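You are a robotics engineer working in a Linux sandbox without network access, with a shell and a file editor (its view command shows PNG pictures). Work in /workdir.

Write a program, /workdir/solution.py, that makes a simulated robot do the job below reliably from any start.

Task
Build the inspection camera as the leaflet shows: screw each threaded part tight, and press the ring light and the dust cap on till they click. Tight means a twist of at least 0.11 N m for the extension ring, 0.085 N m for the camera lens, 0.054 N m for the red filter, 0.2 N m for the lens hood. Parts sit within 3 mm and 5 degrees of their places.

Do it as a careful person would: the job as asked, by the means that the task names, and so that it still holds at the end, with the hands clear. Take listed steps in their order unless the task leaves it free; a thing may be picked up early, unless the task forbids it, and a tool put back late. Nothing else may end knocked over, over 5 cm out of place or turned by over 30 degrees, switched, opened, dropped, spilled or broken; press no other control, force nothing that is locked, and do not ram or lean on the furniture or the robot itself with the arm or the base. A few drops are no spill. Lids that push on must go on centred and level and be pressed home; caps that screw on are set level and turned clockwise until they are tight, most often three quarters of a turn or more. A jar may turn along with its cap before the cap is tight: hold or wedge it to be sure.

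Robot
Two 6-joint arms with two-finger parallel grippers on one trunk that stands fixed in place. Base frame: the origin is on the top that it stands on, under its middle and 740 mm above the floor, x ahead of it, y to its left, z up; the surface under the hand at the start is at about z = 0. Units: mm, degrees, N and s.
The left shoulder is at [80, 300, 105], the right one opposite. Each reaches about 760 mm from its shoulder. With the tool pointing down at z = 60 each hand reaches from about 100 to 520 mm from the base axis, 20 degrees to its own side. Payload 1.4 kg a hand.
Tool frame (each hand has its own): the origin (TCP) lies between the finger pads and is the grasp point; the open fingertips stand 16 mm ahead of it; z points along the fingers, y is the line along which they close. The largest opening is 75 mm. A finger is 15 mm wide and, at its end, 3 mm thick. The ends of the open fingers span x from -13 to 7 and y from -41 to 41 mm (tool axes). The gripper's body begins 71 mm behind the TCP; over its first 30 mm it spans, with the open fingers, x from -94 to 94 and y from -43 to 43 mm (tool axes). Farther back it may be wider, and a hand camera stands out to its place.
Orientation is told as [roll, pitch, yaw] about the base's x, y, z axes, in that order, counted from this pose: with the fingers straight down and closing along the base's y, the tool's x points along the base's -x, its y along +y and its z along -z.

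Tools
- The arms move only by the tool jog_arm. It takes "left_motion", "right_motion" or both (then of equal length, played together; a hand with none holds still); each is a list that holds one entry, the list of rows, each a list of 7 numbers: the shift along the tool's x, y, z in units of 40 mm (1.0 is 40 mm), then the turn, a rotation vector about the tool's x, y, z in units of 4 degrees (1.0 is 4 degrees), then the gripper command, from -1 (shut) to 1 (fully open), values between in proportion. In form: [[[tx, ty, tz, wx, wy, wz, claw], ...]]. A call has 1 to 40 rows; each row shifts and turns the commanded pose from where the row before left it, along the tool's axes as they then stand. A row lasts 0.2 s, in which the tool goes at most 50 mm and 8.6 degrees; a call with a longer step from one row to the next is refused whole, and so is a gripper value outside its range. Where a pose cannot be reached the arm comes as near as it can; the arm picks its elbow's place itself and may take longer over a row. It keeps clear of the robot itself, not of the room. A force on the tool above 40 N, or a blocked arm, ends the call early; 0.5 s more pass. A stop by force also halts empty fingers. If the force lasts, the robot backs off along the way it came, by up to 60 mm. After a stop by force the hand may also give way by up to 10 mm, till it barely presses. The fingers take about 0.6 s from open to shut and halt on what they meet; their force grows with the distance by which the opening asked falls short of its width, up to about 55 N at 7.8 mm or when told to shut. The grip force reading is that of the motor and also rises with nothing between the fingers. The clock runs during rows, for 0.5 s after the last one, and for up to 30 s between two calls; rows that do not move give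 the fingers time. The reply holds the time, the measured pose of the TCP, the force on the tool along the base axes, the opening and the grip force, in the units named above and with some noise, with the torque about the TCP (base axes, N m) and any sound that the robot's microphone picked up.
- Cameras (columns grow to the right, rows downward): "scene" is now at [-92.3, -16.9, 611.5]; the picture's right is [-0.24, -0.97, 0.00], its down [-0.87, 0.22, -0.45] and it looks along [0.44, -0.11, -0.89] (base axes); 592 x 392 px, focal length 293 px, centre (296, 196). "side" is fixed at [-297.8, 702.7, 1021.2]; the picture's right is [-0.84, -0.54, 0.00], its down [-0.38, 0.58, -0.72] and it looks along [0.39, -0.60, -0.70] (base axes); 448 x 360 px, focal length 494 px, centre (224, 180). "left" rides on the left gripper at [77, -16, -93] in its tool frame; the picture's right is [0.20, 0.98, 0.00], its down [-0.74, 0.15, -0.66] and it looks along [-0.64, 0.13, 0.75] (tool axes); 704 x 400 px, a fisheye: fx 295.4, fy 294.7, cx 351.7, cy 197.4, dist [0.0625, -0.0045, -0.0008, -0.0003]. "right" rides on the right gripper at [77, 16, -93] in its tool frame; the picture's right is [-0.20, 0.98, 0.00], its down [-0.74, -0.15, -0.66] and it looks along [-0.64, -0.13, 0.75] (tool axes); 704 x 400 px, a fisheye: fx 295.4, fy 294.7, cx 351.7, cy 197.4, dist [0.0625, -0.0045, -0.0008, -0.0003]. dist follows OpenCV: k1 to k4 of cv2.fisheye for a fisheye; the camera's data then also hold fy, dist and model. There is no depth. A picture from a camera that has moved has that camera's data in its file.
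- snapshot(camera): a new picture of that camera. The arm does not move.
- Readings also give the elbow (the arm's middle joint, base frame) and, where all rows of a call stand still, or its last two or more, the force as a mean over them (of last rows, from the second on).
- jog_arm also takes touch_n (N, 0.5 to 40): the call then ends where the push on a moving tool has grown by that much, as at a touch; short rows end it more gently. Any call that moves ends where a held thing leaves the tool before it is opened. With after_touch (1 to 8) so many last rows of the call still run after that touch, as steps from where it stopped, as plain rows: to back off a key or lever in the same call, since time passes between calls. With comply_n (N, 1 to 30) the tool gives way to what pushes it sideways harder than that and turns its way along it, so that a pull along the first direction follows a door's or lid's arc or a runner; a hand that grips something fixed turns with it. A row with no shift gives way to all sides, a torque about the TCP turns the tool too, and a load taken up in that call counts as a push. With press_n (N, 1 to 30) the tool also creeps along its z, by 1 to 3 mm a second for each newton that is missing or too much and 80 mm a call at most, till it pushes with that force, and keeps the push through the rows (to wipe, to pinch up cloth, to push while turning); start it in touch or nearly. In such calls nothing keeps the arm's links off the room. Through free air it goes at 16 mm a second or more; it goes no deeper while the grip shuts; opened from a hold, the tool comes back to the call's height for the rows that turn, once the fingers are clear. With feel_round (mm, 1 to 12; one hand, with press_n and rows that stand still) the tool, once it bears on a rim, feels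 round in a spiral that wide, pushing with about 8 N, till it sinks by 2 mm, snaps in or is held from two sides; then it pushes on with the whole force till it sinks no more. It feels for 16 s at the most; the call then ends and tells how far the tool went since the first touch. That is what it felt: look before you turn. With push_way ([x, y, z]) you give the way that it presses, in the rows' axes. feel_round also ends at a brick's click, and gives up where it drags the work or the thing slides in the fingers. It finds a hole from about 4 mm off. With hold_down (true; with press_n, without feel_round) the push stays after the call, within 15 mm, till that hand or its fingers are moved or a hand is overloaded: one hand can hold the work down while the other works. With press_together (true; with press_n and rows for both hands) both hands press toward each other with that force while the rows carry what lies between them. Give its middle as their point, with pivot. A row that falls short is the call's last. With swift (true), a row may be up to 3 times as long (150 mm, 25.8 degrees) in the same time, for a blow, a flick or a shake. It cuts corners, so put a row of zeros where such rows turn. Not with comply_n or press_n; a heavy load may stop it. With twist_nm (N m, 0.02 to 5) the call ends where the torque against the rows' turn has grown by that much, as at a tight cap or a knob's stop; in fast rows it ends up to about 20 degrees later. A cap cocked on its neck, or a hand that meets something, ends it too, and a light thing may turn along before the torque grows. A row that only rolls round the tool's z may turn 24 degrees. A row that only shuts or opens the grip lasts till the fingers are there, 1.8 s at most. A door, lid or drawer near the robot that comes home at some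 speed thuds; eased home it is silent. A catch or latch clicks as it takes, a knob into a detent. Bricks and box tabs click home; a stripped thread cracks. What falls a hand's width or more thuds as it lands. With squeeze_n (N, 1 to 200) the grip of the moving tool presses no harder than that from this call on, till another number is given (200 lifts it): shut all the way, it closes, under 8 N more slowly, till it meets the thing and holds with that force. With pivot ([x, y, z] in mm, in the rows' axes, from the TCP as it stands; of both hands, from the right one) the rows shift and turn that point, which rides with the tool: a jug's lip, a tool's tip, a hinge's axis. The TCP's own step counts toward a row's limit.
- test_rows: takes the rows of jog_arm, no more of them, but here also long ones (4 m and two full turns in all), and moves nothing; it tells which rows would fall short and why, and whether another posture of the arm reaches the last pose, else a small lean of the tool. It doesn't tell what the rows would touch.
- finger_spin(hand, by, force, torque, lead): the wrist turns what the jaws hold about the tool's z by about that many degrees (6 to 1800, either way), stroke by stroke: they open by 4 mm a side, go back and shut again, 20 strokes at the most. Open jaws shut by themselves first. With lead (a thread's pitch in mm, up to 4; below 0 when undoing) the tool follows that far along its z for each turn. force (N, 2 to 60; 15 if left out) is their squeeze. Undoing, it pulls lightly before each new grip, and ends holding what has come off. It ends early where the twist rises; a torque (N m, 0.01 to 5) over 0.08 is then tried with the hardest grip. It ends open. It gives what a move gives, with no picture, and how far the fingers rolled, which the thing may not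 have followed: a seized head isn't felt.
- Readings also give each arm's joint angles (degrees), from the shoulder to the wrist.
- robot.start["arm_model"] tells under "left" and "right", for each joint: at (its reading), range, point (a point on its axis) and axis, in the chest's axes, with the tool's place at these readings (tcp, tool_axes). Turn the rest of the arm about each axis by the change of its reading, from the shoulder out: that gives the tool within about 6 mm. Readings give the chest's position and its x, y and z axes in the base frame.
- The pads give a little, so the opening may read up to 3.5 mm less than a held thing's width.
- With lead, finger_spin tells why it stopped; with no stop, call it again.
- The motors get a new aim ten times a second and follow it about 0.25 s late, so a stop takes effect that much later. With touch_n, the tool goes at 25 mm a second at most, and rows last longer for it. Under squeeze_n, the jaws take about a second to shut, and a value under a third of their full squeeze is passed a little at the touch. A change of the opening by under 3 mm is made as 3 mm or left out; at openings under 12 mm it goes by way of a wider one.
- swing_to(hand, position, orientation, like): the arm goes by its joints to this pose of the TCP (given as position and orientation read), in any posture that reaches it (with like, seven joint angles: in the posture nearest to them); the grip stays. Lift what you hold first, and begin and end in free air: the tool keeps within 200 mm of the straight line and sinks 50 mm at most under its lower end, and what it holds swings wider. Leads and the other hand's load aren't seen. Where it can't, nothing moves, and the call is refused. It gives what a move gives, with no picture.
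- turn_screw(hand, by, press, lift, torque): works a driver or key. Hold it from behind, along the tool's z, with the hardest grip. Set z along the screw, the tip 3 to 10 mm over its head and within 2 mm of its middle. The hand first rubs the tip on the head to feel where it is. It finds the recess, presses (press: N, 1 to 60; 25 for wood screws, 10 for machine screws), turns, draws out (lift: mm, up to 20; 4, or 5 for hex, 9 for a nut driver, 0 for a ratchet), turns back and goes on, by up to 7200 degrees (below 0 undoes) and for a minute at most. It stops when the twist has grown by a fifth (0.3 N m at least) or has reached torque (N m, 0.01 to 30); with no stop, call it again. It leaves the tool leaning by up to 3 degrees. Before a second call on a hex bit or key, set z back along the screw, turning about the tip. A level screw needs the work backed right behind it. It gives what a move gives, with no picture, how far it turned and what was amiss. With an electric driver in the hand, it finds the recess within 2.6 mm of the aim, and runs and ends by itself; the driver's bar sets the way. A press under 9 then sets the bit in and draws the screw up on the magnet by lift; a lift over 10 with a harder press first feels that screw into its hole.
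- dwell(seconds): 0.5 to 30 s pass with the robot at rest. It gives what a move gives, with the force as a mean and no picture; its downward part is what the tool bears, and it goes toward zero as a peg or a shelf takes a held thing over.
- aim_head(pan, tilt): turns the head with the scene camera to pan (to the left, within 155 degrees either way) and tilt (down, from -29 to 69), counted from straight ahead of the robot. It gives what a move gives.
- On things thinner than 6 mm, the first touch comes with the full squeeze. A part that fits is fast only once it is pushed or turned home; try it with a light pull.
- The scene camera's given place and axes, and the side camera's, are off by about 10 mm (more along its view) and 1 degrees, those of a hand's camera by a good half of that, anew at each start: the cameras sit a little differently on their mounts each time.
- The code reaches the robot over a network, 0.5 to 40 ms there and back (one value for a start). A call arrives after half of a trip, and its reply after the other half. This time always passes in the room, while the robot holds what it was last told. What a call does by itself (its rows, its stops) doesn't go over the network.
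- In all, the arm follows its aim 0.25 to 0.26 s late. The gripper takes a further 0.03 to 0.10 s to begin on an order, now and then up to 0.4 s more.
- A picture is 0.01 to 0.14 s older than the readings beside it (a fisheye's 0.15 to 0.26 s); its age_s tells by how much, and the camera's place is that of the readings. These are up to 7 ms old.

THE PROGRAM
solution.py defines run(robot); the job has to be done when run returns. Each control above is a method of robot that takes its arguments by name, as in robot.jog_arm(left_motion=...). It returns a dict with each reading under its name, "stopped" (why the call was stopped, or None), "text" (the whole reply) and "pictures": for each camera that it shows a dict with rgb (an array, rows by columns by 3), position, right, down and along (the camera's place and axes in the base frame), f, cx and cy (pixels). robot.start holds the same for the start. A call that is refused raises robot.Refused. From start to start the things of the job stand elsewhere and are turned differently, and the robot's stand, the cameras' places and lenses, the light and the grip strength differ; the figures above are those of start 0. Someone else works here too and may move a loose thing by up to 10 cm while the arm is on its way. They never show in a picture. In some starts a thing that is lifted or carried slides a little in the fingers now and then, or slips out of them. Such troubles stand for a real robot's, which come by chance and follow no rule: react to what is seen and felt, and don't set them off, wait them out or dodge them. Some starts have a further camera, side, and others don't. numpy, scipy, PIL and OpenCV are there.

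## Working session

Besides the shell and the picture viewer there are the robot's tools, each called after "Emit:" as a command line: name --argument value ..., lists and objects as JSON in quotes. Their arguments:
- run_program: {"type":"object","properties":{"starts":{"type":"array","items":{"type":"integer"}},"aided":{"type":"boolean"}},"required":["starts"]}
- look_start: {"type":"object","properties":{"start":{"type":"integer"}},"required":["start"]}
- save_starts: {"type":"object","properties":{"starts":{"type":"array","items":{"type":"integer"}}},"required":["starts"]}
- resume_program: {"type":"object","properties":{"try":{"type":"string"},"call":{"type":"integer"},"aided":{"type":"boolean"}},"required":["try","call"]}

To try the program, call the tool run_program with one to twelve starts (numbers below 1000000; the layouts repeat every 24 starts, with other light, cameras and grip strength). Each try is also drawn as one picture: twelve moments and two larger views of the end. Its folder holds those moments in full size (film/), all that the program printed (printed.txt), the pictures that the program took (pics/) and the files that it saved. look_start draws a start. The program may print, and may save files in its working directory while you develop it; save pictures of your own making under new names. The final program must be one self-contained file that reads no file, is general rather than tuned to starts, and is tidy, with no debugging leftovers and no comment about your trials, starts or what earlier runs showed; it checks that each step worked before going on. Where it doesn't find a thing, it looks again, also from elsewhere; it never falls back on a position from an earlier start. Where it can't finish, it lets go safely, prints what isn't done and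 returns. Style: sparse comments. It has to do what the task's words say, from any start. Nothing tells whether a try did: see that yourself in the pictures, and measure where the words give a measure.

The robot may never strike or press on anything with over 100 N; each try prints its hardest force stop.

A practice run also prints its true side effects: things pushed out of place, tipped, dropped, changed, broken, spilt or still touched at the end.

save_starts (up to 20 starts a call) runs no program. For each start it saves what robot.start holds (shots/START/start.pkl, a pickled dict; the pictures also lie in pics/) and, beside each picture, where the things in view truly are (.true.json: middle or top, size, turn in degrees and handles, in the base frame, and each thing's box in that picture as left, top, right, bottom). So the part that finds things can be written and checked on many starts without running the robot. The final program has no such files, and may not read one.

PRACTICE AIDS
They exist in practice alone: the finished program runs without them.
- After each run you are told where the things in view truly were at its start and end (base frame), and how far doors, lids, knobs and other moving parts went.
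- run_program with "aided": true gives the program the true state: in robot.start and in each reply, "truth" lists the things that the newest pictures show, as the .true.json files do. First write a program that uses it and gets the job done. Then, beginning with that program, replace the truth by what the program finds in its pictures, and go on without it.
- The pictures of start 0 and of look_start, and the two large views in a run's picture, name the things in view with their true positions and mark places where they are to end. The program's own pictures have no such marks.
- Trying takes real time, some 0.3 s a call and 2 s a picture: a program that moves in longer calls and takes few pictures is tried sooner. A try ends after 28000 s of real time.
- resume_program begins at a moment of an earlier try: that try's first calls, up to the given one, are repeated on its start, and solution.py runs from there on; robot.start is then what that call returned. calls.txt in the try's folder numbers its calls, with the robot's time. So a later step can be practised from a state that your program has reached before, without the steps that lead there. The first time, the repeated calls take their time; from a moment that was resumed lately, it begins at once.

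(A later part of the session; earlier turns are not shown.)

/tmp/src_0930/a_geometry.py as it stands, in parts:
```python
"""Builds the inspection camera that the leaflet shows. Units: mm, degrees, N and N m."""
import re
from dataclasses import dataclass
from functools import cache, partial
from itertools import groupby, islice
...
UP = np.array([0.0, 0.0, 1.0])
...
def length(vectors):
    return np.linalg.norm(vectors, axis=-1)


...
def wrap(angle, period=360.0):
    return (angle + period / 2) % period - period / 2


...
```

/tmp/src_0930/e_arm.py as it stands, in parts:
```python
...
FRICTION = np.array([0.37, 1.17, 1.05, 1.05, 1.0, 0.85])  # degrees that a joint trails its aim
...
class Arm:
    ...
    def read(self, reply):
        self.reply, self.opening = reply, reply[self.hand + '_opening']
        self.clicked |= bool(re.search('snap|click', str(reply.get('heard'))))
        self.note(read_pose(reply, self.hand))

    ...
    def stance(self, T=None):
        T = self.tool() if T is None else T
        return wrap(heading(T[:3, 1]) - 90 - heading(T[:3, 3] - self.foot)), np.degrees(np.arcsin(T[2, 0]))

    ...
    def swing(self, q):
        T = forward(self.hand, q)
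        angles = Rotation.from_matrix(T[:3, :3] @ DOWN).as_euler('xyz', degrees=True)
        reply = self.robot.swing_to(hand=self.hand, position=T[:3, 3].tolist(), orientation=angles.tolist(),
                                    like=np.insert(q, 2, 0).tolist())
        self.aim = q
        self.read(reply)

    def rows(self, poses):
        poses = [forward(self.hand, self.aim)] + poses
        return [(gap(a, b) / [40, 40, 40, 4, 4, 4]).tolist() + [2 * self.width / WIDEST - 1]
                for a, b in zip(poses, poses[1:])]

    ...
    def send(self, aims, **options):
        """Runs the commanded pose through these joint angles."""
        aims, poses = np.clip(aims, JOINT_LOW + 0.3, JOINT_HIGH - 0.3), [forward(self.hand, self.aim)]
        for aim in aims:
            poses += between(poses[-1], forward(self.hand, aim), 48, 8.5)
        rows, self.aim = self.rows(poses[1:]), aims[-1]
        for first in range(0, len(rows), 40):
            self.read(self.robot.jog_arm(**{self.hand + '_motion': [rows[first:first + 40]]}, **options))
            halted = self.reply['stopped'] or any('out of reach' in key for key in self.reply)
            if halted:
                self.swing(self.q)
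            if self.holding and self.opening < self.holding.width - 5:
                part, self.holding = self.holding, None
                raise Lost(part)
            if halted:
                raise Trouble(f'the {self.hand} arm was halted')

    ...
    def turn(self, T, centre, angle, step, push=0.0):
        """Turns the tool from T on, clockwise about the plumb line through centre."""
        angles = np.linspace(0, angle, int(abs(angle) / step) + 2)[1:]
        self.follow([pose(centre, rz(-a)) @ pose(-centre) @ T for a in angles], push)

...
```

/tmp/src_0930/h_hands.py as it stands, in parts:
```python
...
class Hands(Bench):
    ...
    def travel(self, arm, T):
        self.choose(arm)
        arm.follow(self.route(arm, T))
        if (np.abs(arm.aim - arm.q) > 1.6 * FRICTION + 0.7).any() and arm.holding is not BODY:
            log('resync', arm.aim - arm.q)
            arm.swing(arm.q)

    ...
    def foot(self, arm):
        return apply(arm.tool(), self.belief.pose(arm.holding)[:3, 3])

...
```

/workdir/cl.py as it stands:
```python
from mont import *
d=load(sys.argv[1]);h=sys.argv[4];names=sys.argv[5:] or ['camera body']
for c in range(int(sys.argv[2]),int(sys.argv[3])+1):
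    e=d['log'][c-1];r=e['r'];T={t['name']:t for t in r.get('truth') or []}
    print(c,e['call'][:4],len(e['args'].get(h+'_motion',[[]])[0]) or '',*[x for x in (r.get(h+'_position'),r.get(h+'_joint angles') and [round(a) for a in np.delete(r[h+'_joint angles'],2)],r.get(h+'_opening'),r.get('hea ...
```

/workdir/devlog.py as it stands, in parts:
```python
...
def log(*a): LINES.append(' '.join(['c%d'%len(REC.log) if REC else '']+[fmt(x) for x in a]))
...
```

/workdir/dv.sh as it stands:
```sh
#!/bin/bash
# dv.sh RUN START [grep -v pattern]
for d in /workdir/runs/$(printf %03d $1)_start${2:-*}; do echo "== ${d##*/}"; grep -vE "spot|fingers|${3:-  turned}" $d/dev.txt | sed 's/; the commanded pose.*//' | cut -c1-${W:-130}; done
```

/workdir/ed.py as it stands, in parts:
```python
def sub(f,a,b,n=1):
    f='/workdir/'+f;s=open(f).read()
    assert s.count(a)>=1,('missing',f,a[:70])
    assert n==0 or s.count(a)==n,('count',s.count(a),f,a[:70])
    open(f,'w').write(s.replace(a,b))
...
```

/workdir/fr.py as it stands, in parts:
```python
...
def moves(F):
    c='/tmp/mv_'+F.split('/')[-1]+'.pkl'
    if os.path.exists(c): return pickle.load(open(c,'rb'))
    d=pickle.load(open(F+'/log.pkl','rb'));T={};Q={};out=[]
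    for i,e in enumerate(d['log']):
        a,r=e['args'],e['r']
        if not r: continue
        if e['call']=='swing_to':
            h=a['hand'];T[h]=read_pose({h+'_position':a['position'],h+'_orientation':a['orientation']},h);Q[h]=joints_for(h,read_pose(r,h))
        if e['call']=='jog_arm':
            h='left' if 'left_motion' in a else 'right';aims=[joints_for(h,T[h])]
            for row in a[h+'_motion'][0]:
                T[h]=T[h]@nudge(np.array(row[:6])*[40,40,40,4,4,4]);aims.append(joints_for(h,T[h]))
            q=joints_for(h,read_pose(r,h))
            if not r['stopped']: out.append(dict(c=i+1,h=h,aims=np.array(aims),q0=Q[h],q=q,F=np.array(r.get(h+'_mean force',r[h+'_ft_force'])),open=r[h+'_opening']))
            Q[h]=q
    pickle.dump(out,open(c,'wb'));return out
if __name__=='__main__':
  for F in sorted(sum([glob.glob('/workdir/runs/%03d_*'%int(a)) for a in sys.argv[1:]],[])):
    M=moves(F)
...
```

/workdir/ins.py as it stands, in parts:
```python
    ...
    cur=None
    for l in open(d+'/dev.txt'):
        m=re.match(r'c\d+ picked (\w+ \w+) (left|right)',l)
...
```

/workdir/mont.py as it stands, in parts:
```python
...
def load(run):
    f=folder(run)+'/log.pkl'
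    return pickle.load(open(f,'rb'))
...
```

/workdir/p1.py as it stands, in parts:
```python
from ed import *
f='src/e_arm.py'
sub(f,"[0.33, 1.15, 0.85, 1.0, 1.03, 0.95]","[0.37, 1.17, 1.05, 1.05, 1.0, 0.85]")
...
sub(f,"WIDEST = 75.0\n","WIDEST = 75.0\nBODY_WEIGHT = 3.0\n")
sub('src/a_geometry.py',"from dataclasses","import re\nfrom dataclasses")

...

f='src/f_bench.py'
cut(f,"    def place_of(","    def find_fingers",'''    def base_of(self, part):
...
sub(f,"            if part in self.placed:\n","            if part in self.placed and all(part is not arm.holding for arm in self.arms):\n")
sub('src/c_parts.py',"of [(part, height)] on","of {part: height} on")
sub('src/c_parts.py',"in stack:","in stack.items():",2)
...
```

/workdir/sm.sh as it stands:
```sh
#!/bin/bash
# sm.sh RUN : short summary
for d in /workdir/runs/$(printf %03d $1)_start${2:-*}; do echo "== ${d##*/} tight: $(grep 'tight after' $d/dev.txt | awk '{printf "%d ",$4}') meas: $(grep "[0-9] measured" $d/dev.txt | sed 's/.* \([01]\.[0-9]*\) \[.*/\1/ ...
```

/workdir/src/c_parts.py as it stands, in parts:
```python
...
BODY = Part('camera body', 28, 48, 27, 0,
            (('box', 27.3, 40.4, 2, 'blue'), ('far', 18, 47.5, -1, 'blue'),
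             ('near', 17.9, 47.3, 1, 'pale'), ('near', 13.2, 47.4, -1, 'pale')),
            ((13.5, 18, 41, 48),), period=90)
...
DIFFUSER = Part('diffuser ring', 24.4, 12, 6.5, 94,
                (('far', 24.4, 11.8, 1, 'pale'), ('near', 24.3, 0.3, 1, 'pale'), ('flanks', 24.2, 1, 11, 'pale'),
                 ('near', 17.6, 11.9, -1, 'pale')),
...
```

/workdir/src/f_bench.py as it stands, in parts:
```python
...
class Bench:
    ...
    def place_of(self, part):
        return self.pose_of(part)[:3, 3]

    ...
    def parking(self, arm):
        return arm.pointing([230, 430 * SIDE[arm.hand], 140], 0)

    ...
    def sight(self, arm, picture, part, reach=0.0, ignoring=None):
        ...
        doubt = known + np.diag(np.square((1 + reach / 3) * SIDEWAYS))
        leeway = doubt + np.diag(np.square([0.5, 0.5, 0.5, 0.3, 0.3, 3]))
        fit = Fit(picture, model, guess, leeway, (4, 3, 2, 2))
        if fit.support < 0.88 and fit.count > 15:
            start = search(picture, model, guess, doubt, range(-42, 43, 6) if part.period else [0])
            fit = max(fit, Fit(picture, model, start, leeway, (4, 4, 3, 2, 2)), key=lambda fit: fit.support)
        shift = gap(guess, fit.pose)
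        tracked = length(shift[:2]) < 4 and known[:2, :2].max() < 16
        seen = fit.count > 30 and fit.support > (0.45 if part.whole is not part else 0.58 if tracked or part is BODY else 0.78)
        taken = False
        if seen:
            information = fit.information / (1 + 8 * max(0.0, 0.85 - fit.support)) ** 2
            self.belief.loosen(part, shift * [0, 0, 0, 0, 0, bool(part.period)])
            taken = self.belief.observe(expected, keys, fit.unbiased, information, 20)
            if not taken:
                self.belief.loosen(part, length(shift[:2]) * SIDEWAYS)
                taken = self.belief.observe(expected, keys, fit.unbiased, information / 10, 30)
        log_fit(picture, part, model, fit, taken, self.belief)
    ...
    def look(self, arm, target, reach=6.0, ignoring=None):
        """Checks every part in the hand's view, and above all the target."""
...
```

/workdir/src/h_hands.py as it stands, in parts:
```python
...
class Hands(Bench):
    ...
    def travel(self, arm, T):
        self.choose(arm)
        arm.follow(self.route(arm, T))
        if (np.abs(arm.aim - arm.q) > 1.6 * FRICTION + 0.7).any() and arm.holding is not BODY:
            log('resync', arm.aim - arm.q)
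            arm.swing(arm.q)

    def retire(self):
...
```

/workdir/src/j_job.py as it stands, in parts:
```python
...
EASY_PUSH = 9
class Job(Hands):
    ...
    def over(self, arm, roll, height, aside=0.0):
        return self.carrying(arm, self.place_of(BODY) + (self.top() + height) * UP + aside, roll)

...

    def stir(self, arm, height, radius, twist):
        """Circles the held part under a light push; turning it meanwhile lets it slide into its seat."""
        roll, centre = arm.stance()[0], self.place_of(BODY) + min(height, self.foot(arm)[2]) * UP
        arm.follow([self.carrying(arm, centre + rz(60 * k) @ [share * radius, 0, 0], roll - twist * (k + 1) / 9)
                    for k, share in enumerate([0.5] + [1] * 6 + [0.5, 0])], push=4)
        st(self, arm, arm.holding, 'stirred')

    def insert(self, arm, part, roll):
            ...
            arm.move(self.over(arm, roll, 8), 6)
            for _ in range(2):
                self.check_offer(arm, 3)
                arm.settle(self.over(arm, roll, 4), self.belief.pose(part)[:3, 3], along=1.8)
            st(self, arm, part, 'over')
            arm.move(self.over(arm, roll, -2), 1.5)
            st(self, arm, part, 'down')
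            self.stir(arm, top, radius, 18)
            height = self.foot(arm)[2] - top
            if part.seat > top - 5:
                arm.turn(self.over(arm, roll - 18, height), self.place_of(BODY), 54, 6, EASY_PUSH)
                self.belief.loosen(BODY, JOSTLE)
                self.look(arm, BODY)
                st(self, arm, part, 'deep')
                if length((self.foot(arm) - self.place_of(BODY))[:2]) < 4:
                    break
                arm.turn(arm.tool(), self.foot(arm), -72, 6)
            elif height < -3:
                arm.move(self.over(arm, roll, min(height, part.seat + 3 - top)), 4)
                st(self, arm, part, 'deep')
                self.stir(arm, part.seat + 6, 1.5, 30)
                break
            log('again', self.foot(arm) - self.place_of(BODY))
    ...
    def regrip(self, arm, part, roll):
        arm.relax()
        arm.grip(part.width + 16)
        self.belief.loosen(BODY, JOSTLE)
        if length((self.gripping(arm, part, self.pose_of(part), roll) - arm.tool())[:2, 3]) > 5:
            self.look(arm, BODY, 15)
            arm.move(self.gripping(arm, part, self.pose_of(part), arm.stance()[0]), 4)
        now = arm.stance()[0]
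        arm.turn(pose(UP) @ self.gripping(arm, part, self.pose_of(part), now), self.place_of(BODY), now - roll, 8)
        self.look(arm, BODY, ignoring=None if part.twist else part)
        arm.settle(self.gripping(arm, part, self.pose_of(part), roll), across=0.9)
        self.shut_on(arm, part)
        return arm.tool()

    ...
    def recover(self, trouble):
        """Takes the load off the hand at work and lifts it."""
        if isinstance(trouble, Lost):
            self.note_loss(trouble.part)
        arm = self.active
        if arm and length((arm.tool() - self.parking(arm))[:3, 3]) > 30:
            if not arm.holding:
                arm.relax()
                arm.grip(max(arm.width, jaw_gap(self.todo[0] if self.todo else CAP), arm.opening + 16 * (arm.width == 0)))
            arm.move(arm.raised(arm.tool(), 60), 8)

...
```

```bash
cd /workdir && export OMP_NUM_THREADS=1; python3 - <<'E'
from ed import *
sub('src/c_parts.py',"""(('far', 24.4, 11.8, 1, 'pale'), ('near', 24.3, 0.3, 1, 'pale'), ('flanks', 24.2, 1, 11, 'pale'),""","""(('far', 24.4, 11.8, 1, 'grey'), ('near', 24.3, 0.3, 1, 'pale'), ('flanks', 24.2, 1, 11, 'grey'),""")
sub('src/f_bench.py',"""        seen = fit.count > 30 and fit.support > (0.45 if part.whole is not part else 0.58 if tracked or part is BODY else 0.78)
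""","""        needed = 0.45 if part.whole is not part else 0.52 if tracked else 0.66 if part is BODY else 0.76
        seen = fit.count > 30 and fit.support > needed
""")
sub('src/j_job.py','''    def stir(self, arm, height, radius, twist):
        """Circles the held part under a light push; turning it meanwhile lets it slide into its seat."""
        roll, centre = arm.stance()[0], self.place_of(BODY) + min(height, self.foot(arm)[2]) * UP
''','''    def off_axis(self, arm):
        return (self.foot(arm) - self.place_of(BODY)) * [1, 1, 0]

    def stir(self, arm, height, radius, twist, lead=0.0):
        """Circles the held part under a light push; turning it meanwhile lets it slide into its seat."""
        roll, centre = arm.stance()[0], self.place_of(BODY) + min(height, self.foot(arm)[2]) * UP + lead
''')
sub('src/j_job.py','''            height = self.foot(arm)[2] - top
            if part.seat > top - 5:
                arm.turn(self.over(arm, roll - 18, height), self.place_of(BODY), 54, 6, EASY_PUSH)
''','''            if top - self.foot(arm)[2] < min(3.5, 0.35 * (top - part.seat)):
                self.stir(arm, top, radius, 18, -0.8 * self.off_axis(arm))
            height, now = self.foot(arm)[2] - top, arm.stance()[0]
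            if part.seat > top - 5:
                arm.turn(self.over(arm, now, height), self.place_of(BODY), now - roll + 72, 6, EASY_PUSH)
''')
sub('src/j_job.py','if length((self.foot(arm) - self.place_of(BODY))[:2]) < 4:','if length(self.off_axis(arm)) < 4:')
sub('src/h_hands.py','''        if (np.abs(arm.aim - arm.q) > 1.6 * FRICTION + 0.7).any() and arm.holding is not BODY:
            log('resync', arm.aim - arm.q)
            arm.swing(arm.q)
''','''        if arm.holding is not BODY:
            arm.reset_aim()
''')
sub('src/h_hands.py','''        arm = self.active
        if arm:
            self.travel(arm, self.parking(arm))
            arm.swing(arm.q)
''','''        if self.active:
            self.travel(self.active, self.parking(self.active))
''')
sub('src/e_arm.py','''    def rows(self, poses):''','''    def reset_aim(self):
        """The commanded pose drifts over many rows; this sets it to where the arm stands."""
        with suppress(self.robot.Refused):
            self.swing(self.q)

    def rows(self, poses):''')
sub('src/e_arm.py','''            if halted:
                self.swing(self.q)
''','''            if halted:
                self.aim = self.q
                self.reset_aim()
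''')
sub('src/a_geometry.py','import re\n','import re\nfrom contextlib import suppress\n')
sub('src/j_job.py','''now - roll, 8)
        self.look(''','''now - roll, 8)
        arm.reset_aim()
        self.look(''')
E
./mk.sh e9.py
```

```text
(no output)
```

Emit:
run_program --starts '[35,41,42,43,44,45,46,47]' --aided true

```text
start 35: the program ran to its end; ended at 1145 s after 625 calls; force stops 0; side effects: none; picture: runs/027_start35/film.png
truly, at the start (base frame, mm): camera body middle [227.0, -155.0, 24.0], turned 9.0 degrees; diffuser ring middle [151.0, -432.0, 6.0], turned 141.0 degrees; extension ring middle [344.0, 173.0, 8.0], turned 132.0 degrees; camera lens middle [154.0, 129.0, 19.0], turned 13.0 degrees; red filter middle [232.0, 13.0, 6.0], turned 108.0 degrees; ring light middle [358.0, -352.0, 29.0], turned -99.0 degrees; lens hood middle [268.0, -247.0, 11.0], turned 3.0 degrees; dust cap middle [350.0, -266.0, 10.0], turned 9.0 degrees; leaflet middle [580.0, -44.0, 133.0], turned -88.0 degrees
truly, at the end (base frame, mm): camera body middle [239.0, -142.0, 24.0], turned -134.0 degrees; diffuser ring middle [235.0, -139.0, 100.0], turned 176.0 degrees; extension ring middle [236.0, -139.0, 52.0], turned -39.0 degrees; camera lens middle [236.0, -139.0, 75.0], turned -144.0 degrees; red filter middle [236.0, -139.0, 97.0], turned 9.0 degrees; ring light middle [236.0, -139.0, 71.0], turned -127.0 degrees; lens hood middle [236.0, -139.0, 104.0], turned 49.0 degrees; dust cap middle [236.0, -139.0, 120.0], turned -28.0 degrees
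The camera is built.

start 41: the program ran to its end; ended at 1022 s after 574 calls; force stops 0; side effects: none; picture: runs/027_start41/film.png
truly, at the start (base frame, mm): camera body middle [283.0, -20.0, 24.0], turned 150.0 degrees; diffuser ring middle [208.0, -261.0, 6.0], turned -109.0 degrees; extension ring middle [128.0, -67.0, 8.0], turned -32.0 degrees; camera lens middle [172.0, -134.0, 19.0], turned -33.0 degrees; red filter middle [362.0, -116.0, 6.0], turned 115.0 degrees; ring light middle [293.0, -204.0, 29.0], turned -49.0 degrees; lens hood middle [326.0, -310.0, 11.0], turned 102.0 degrees; dust cap middle [159.0, 0.0, 10.0], turned 176.0 degrees; leaflet middle [563.0, -65.0, 133.0], turned -92.0 degrees
truly, at the end (base frame, mm): camera body middle [265.0, -23.0, 24.0], turned 61.0 degrees; diffuser ring middle [268.0, -25.0, 100.0], turned -134.0 degrees; extension ring middle [269.0, -25.0, 52.0], turned -62.0 degrees; camera lens middle [269.0, -25.0, 75.0], turned -101.0 degrees; red filter middle [269.0, -25.0, 97.0], turned 86.0 degrees; ring light middle [269.0, -25.0, 71.0], turned -62.0 degrees; lens hood middle [269.0, -25.0, 104.0], turned 130.0 degrees; dust cap middle [269.0, -25.0, 120.0], turned 158.0 degrees
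The camera is built.

start 42: the program ran to its end; ended at 1095 s after 597 calls; force stops 0; side effects: none; picture: runs/027_start42/film.png
truly, at the start (base frame, mm): camera body middle [128.0, -118.0, 24.0], turned 160.0 degrees; diffuser ring middle [177.0, 70.0, 6.0], turned 105.0 degrees; extension ring middle [219.0, -82.0, 8.0], turned 85.0 degrees; camera lens middle [274.0, 303.0, 19.0], turned -44.0 degrees; red filter middle [245.0, 73.0, 6.0], turned 111.0 degrees; ring light middle [51.0, 131.0, 29.0], turned 71.0 degrees; lens hood middle [322.0, 64.0, 11.0], turned 62.0 degrees; dust cap middle [394.0, 343.0, 10.0], turned -71.0 degrees; leaflet middle [516.0, 36.0, 133.0], turned -87.0 degrees
truly, at the end (base frame, mm): camera body middle [170.0, -32.0, 24.0], turned 60.0 degrees; diffuser ring middle [174.0, -34.0, 100.0], turned 56.0 degrees; extension ring middle [174.0, -34.0, 52.0], turned 161.0 degrees; camera lens middle [174.0, -34.0, 75.0], turned 153.0 degrees; red filter middle [174.0, -34.0, 97.0], turned 98.0 degrees; ring light middle [174.0, -34.0, 71.0], turned 28.0 degrees; lens hood middle [174.0, -34.0, 104.0], turned 5.0 degrees; dust cap middle [174.0, -34.0, 120.0], turned 146.0 degrees
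The camera is built.

start 43: the program ran to its end; ended at 1093 s after 611 calls; force stops 0; side effects: none; picture: runs/027_start43/film.png
truly, at the start (base frame, mm): camera body middle [281.0, 163.0, 24.0], turned 79.0 degrees; diffuser ring middle [321.0, -91.0, 6.0], turned -105.0 degrees; extension ring middle [116.0, -184.0, 8.0], turned 144.0 degrees; camera lens middle [186.0, 187.0, 19.0], turned -63.0 degrees; red filter middle [372.0, -22.0, 6.0], turned 5.0 degrees; ring light middle [153.0, 10.0, 29.0], turned 162.0 degrees; lens hood middle [286.0, 2.0, 11.0], turned 63.0 degrees; dust cap middle [377.0, 116.0, 10.0], turned 137.0 degrees; leaflet middle [587.0, -84.0, 133.0], turned -90.0 degrees
truly, at the end (base frame, mm): camera body middle [310.0, 180.0, 24.0], turned -40.0 degrees; diffuser ring middle [307.0, 176.0, 100.0], turned -164.0 degrees; extension ring middle [307.0, 176.0, 52.0], turned 62.0 degrees; camera lens middle [307.0, 176.0, 75.0], turned -152.0 degrees; red filter middle [307.0, 176.0, 97.0], turned -48.0 degrees; ring light middle [307.0, 176.0, 71.0], turned 176.0 degrees; lens hood middle [307.0, 176.0, 104.0], turned 38.0 degrees; dust cap middle [307.0, 176.0, 120.0], turned 80.0 degrees
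The camera is built.

start 44: the program ran to its end; ended at 1087 s after 626 calls; force stops 0; side effects: none; picture: runs/027_start44/film.png
truly, at the start (base frame, mm): camera body middle [295.0, -55.0, 24.0], turned 94.0 degrees; diffuser ring middle [181.0, -323.0, 6.0], turned 16.0 degrees; extension ring middle [376.0, -100.0, 8.0], turned 173.0 degrees; camera lens middle [147.0, 164.0, 19.0], turned -153.0 degrees; red filter middle [408.0, 63.0, 6.0], turned 29.0 degrees; ring light middle [294.0, 123.0, 29.0], turned -52.0 degrees; lens hood middle [170.0, -59.0, 11.0], turned 163.0 degrees; dust cap middle [185.0, 281.0, 10.0], turned -67.0 degrees; leaflet middle [564.0, -124.0, 133.0], turned -89.0 degrees
truly, at the end (base frame, mm): camera body middle [224.0, 5.0, 24.0], turned 61.0 degrees; diffuser ring middle [227.0, 3.0, 100.0], turned 168.0 degrees; extension ring middle [228.0, 2.0, 52.0], turned 104.0 degrees; camera lens middle [228.0, 2.0, 75.0], turned 157.0 degrees; red filter middle [228.0, 2.0, 97.0], turned -62.0 degrees; ring light middle [228.0, 2.0, 71.0], turned -141.0 degrees; lens hood middle [228.0, 2.0, 104.0], turned 130.0 degrees; dust cap middle [228.0, 2.0, 120.0], turned -155.0 degrees; leaflet middle [564.0, -124.0, 133.0], turned -89.0 degrees
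The camera is built.

start 45: the program ran to its end; ended at 1058 s after 581 calls; force stops 0; side effects: none; picture: runs/027_start45/film.png
truly, at the start (base frame, mm): camera body middle [232.0, -71.0, 24.0], turned 64.0 degrees; diffuser ring middle [287.0, 79.0, 6.0], turned -124.0 degrees; extension ring middle [348.0, 9.0, 8.0], turned 17.0 degrees; camera lens middle [309.0, 227.0, 19.0], turned -20.0 degrees; red filter middle [400.0, 296.0, 6.0], turned -168.0 degrees; ring light middle [362.0, -85.0, 29.0], turned 25.0 degrees; lens hood middle [82.0, 93.0, 11.0], turned -149.0 degrees; dust cap middle [189.0, 89.0, 10.0], turned -19.0 degrees; leaflet middle [555.0, 153.0, 133.0], turned -96.0 degrees
truly, at the end (base frame, mm): camera body middle [221.0, -29.0, 24.0], turned -52.0 degrees; diffuser ring middle [218.0, -32.0, 100.0], turned 133.0 degrees; extension ring middle [218.0, -31.0, 52.0], turned -92.0 degrees; camera lens middle [218.0, -31.0, 75.0], turned -158.0 degrees; red filter middle [218.0, -31.0, 97.0], turned 62.0 degrees; ring light middle [218.0, -31.0, 71.0], turned -10.0 degrees; lens hood middle [218.0, -31.0, 104.0], turned -132.0 degrees; dust cap middle [218.0, -31.0, 120.0], turned -96.0 degrees; leaflet middle [555.0, 153.0, 133.0], turned -96.0 degrees
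The camera is built.

start 46: the program ran to its end; ended at 1126 s after 601 calls; force stops 0; side effects: none; picture: runs/027_start46/film.png
truly, at the start (base frame, mm): camera body middle [280.0, 201.0, 24.0], turned -19.0 degrees; diffuser ring middle [351.0, -313.0, 6.0], turned 173.0 degrees; extension ring middle [294.0, 29.0, 8.0], turned -114.0 degrees; camera lens middle [408.0, -116.0, 19.0], turned -143.0 degrees; red filter middle [237.0, -14.0, 6.0], turned -74.0 degrees; ring light middle [313.0, -127.0, 29.0], turned -162.0 degrees; lens hood middle [234.0, -245.0, 11.0], turned 146.0 degrees; dust cap middle [379.0, 83.0, 10.0], turned -155.0 degrees; leaflet middle [568.0, -133.0, 133.0], turned -86.0 degrees
truly, at the end (base frame, mm): camera body middle [148.0, 39.0, 24.0], turned -177.0 degrees; diffuser ring middle [147.0, 44.0, 100.0], turned -173.0 degrees; extension ring middle [148.0, 44.0, 52.0], turned 108.0 degrees; camera lens middle [148.0, 44.0, 75.0], turned -179.0 degrees; red filter middle [148.0, 44.0, 97.0], turned -138.0 degrees; ring light middle [148.0, 44.0, 71.0], turned 157.0 degrees; lens hood middle [148.0, 44.0, 104.0], turned 175.0 degrees; dust cap middle [148.0, 44.0, 120.0], turned 97.0 degrees
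The camera is built.

start 47: the program ran to its end; ended at 1052 s after 563 calls; force stops 0; side effects: none; picture: runs/027_start47/film.png
truly, at the start (base frame, mm): camera body middle [393.0, -154.0, 24.0], turned -112.0 degrees; diffuser ring middle [253.0, 99.0, 6.0], turned 121.0 degrees; extension ring middle [256.0, 189.0, 8.0], turned 145.0 degrees; camera lens middle [90.0, 12.0, 19.0], turned -170.0 degrees; red filter middle [280.0, -8.0, 6.0], turned -89.0 degrees; ring light middle [292.0, -234.0, 29.0], turned -49.0 degrees; lens hood middle [208.0, -135.0, 11.0], turned -141.0 degrees; dust cap middle [328.0, 199.0, 10.0], turned 171.0 degrees; leaflet middle [591.0, 44.0, 133.0], turned -90.0 degrees
truly, at the end (base frame, mm): camera body middle [188.0, -23.0, 24.0], turned -152.0 degrees; diffuser ring middle [186.0, -19.0, 100.0], turned 43.0 degrees; extension ring middle [186.0, -19.0, 52.0], turned -34.0 degrees; camera lens middle [186.0, -19.0, 75.0], turned -169.0 degrees; red filter middle [186.0, -19.0, 97.0], turned -41.0 degrees; ring light middle [186.0, -19.0, 71.0], turned -45.0 degrees; lens hood middle [186.0, -19.0, 104.0], turned -152.0 degrees; dust cap middle [186.0, -19.0, 120.0], turned 51.0 degrees
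The camera is built.
```

```bash
cd /workdir && export OMP_NUM_THREADS=1; ./sm.sh 27; python3 ins.py 27 none; cp -r src /tmp/src_run27
```

```text
== 027_start35 tight: 1036 1061 1059 1103  meas: 0.78 0.94 1.00 0.96 0.99 1.00 1.00  unsettled 0 short 0 carried extri 
c89 TROUBLE the extension ring is not where it was ring 393,143,0 y137 t0 | body 228,-159,0 y9 t0
== 027_start41 tight: 1037 1037 1060 1078  meas: 0.88 0.92 1.00 0.98 0.97 1.00 1.00  unsettled 2 short 0 carried cambo 
== 027_start42 tight: 1038 1061 1061 1079  meas: 0.95 0.98 1.00 0.97 0.97 1.00 1.00  unsettled 0 short 1 carried cambo dusca 
c342   ! jog_arm  {'right hand out of reach, approached as far as the arm can': "row 1 (row 1: the arm would meet the robot's body; short by
c343 TROUBLE the right arm was halted light 51,131,0 y71 t0 | body 169,-31,0 y71 t0
c360   ! jog_arm  {'right hand out of reach, approached as far as the arm can': "row 1 (row 1: the arm would meet the robot's body; short by
c361 TROUBLE the right arm was halted light 51,131,0 y71 t0 | body 169,-31,0 y71 t0
== 027_start43 tight: 1037 1036 1061 1079  meas: 0.88 0.98 0.98 0.95 1.00 1.00 1.00  unsettled 3 short 0 carried 
c40 TROUBLE the extension ring is not where it was ring 177,-123,0 y139 t0 | body 285,162,0 y79 t0
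== 027_start44 tight: 1037 1037 1060 1080  meas: 0.83 1.00 1.00 0.94 0.98 1.00 1.00  unsettled 2 short 14 carried cambo dusca 
c154 TROUBLE the camera lens is not where it was lens 79,131,0 y-159 t0 | body 221,-1,0 y142 t0
== 027_start45 tight: 1060 1037 1061 1078  meas: 0.88 0.99 1.00 0.93 0.96 1.00 1.00  unsettled 1 short 0 carried cambo 
== 027_start46 tight: 1037 1061 1061 1078  meas: 0.85 0.97 0.99 0.96 1.00 0.98 1.00  unsettled 1 short 0 carried cambo rinli 
== 027_start47 tight: 1061 1060 1060 1078  meas: 0.93 0.95 1.00 0.98 0.96 1.00 1.00  unsettled 0 short 2 carried cambo 
stage statistics (radial, tangential), believed mean/sd and true-believed mean/sd
over 56 [-0.  0.] [0.3 0.3] [ 0.3 -0.1  0.1] [1.  0.8 0.6] F -0.5
down 56 [-0.4  0.1] [0.9 0.5] [ 0.3 -0.4  0.3] [1.1 0.8 0.7] F 1.6
stirred 56 [-1.3  0.3] [1.1 0.8] [ 1.  -0.   0.2] [1.1 0.9 0.7] F 0.6
deep 56 [-0.1  0. ] [0.9 0.5] [0.1 0.1 0.3] [1.  0.7 0.8] F 4.7
```

```bash
cd /workdir && export OMP_NUM_THREADS=1; W=260 ./dv.sh 27 42 | awk -F'[c ]' '$2>=325 && $2<=385'; python3 cl.py 27.42 330 346 right 'ring light' | cut -c1-150
```

```text
c325 tight after 1061.56
c325 done [3.5 -0.3 112.7] r64 F13 T 0.35 true -0,0,91 t0 y38 | 169,-31 y71
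c329 measured red filter 1.00 [0.17 0.12 0.63 1.42 0.53 0.00]
c329 MOUNTED filter 169,-31,91 y109 t0 | body 169,-31,0 y71 t0
c332 tested 19 7 
c342   ! jog_arm  {'right hand out of reach, approached as far as the arm can': "row 1 (row 1: the arm would meet the robot's body; short by 4.0 mm and 1.0 degrees)"}
c343 TROUBLE the right arm was halted light 51,131,0 y71 t0 | body 169,-31,0 y71 t0
c347 tested 1 7 
c348 tested 2 0 
c360   ! jog_arm  {'right hand out of reach, approached as far as the arm can': "row 1 (row 1: the arm would meet the robot's body; short by 7.0 mm and 1.0 degrees)"}
c361 TROUBLE the right arm was halted light 51,131,0 y71 t0 | body 169,-31,0 y71 t0
c365 tested 1 7 row 6 (row 6: the arm would meet the robot's body; short by 4.0 mm and 0.0 degrees; anothe
c366 tested 3 7 
c367 tested 3 0 
c382 picked ring light right 84.00 0.00 52.60
c385 tested 16 0 
330 jog_  [220.4, -423.5, 142.1] [-37, -3, 104, 81, 92, 4] 53.5 ([51.0, 131.0, 29.0], 0)
331 swin  [220.4, -423.5, 142.1] [-37, -3, 104, 81, 92, 4] 53.5 ([51.0, 131.0, 29.0], 0)
332 test 26 ([51.0, 131.0, 29.0], 0)
333 jog_ 40 [63.8, 118.1, 110.8] [95, 38, 57, 84, 91, -63] 74.5 ([51.0, 131.0, 29.0], 0)
334 jog_ 1 [63.8, 117.8, 110.9] [95, 38, 57, 84, 91, -63] 74.5 ([51.0, 131.0, 29.0], 0)
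335 swin  [63.7, 118.5, 111.3] [95, 38, 57, 84, 90, -63] 74.5 ([51.0, 131.0, 29.0], 0)
336 snap  light 1.00
337 jog_ 6 [63.5, 117.4, 85.9] [95, 41, 58, 83, 90, -63] 74.5 ([51.0, 131.0, 29.0], 0)
338 jog_ 5 [63.4, 120.0, 86.5] [95, 41, 58, 82, 90, -63] 74.5 ([51.0, 131.0, 29.0], 0)
339 snap  light 0.98
340 jog_ 12 [63.0, 120.3, 40.1] [95, 41, 69, 72, 90, -63] 74.5 ([51.0, 131.0, 29.0], 0)
341 snap  light 0.88
342 jog_ 5 [62.5, 121.1, 39.7] [95, 41, 69, 72, 90, -63] 74.5 ([51.0, 131.0, 29.0], 0)
343 swin  [62.5, 120.9, 40.2] [95, 41, 69, 72, 90, -63] 74.5 ([51.0, 131.0, 29.0], 0)
344 jog_ 2 [62.0, 121.1, 40.4] [95, 41, 69, 72, 90, -63] 74.5 ([51.0, 131.0, 29.0], 0)
345 jog_ 2 [62.0, 121.1, 40.4] [95, 41, 69, 72, 90, -63] 74.5 ([51.0, 131.0, 29.0], 0)
346 jog_ 11 [62.9, 120.7, 94.7] [95, 39, 59, 81, 90, -63] 74.5 ([51.0, 131.0, 29.0], 0)
```

```bash
cd /workdir && export OMP_NUM_THREADS=1; cat > hood.py <<'E'
from fr import *
import re
for F in sorted(sum([glob.glob('/workdir/runs/%03d_*'%int(a)) for a in sys.argv[1].split(',')],[])):
    d=pickle.load(open(F+'/log.pkl','rb'));L=open(F+'/dev.txt').read()
    for n,low in (('lens hood','ring light'),('red filter','camera lens'),('extension ring','camera body'))[:int(sys.argv[2])]:
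        seg=L[L.rindex('picked '+n):];seg=seg[:seg.index('done')];out=[];y0=None
        for c,p,tw in re.findall(r'c(\d+) +turned \d+ p(\d+) tw(\S+)',seg)[-8:]:
            T={t['name']:t for t in d['log'][int(c)-1]['r']['truth']}
            y=T[n]['yaw']-T[low]['yaw'] if n in T and low in T else np.nan
            out.append('p%s %s %3.0f'%(p,tw,0 if y0 is None else -wrap(y-y0)));y0=y
        print(F[-7:],n[-4:],' |'.join(out))
E
python3 hood.py 27 2
```

```text
start35 hood p9 0.05   0 |p9 0.09  25 |p9 0.07  23 |p9 0.25  13 |p15 0.31   5 |p21 0.33   7 |p26 0.49   3 |p26 0.47  -0
start35 lter p9 0.02   0 |p9 0.03  71 |p9 0.05  24 |p9 0.00  24 |p9 0.09  23 |p9 0.24   5 |p15 0.32   1 |p15 0.33  -0
start41 hood p9 0.12   0 |p9 0.10  72 |p9 0.06  24 |p9 0.07  24 |p9 0.19  19 |p15 0.21   4 |p21 0.37   7 |p21 0.39   4
start41 lter p9 0.01   0 |p9 0.07  72 |p9 0.02  24 |p9 0.04  24 |p9 0.10  23 |p9 0.24   8 |p15 0.31   1 |p15 0.38  -0
start42 hood p9 0.06   0 |p9 0.07  73 |p9 0.07  24 |p9 0.04  22 |p9 0.25  20 |p15 0.31   5 |p21 0.36   9 |p21 0.44  -0
start42 lter p9 0.08   0 |p9 0.04  72 |p9 0.02  24 |p9 0.02  24 |p9 0.09  23 |p9 0.29   3 |p15 0.35   1 |p15 0.35  -1
start43 hood p9 0.05   0 |p9 0.06  24 |p9 0.15  23 |p15 0.20   8 |p21 0.17   4 |p26 0.30   8 |p26 0.50   2 |p26 0.53  -1
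start43 lter p9 0.05   0 |p9 0.02  73 |p9 0.02  23 |p9 0.05  24 |p9 0.12  23 |p9 0.25   5 |p15 0.38   1 |p15 0.36  -1
start44 hood p9 0.06   0 |p9 0.07  23 |p9 0.09  25 |p9 0.29  18 |p15 0.24   6 |p21 0.31   6 |p26 0.53   2 |p26 0.51  -0
start44 lter p9 0.02   0 |p9 0.03  72 |p9 0.06  24 |p9 0.05  24 |p9 0.11  23 |p9 0.20   5 |p15 0.30   1 |p15 0.33  -0
start45 hood p9 0.08   0 |p9 0.08  24 |p9 0.06  24 |p9 0.23  19 |p15 0.28   5 |p21 0.33   6 |p26 0.42   3 |p26 0.46  -0
start45 lter p9 0.01   0 |p9 0.04  72 |p9 0.02  24 |p9 0.03  24 |p9 0.10  23 |p9 0.23   5 |p15 0.31  -0 |p15 0.37  -0
start46 hood p9 0.05   0 |p9 0.02  72 |p9 0.05  24 |p9 0.05  25 |p9 0.18  18 |p15 0.27   7 |p21 0.37   7 |p21 0.40   2
start46 lter p9 0.08   0 |p9 0.01  72 |p9 0.01  24 |p9 0.03  24 |p9 0.10  21 |p9 0.24   3 |p15 0.36  -0 |p15 0.32  -0
start47 hood p9 0.07   0 |p9 0.08  72 |p9 0.07  24 |p9 0.06  24 |p9 0.26  19 |p15 0.28   4 |p21 0.35   4 |p21 0.42   6
start47 lter p9 0.04   0 |p9 0.04  72 |p9 0.04  24 |p9 0.06  24 |p9 0.08  23 |p9 0.24   3 |p15 0.39   1 |p15 0.36  -1
```

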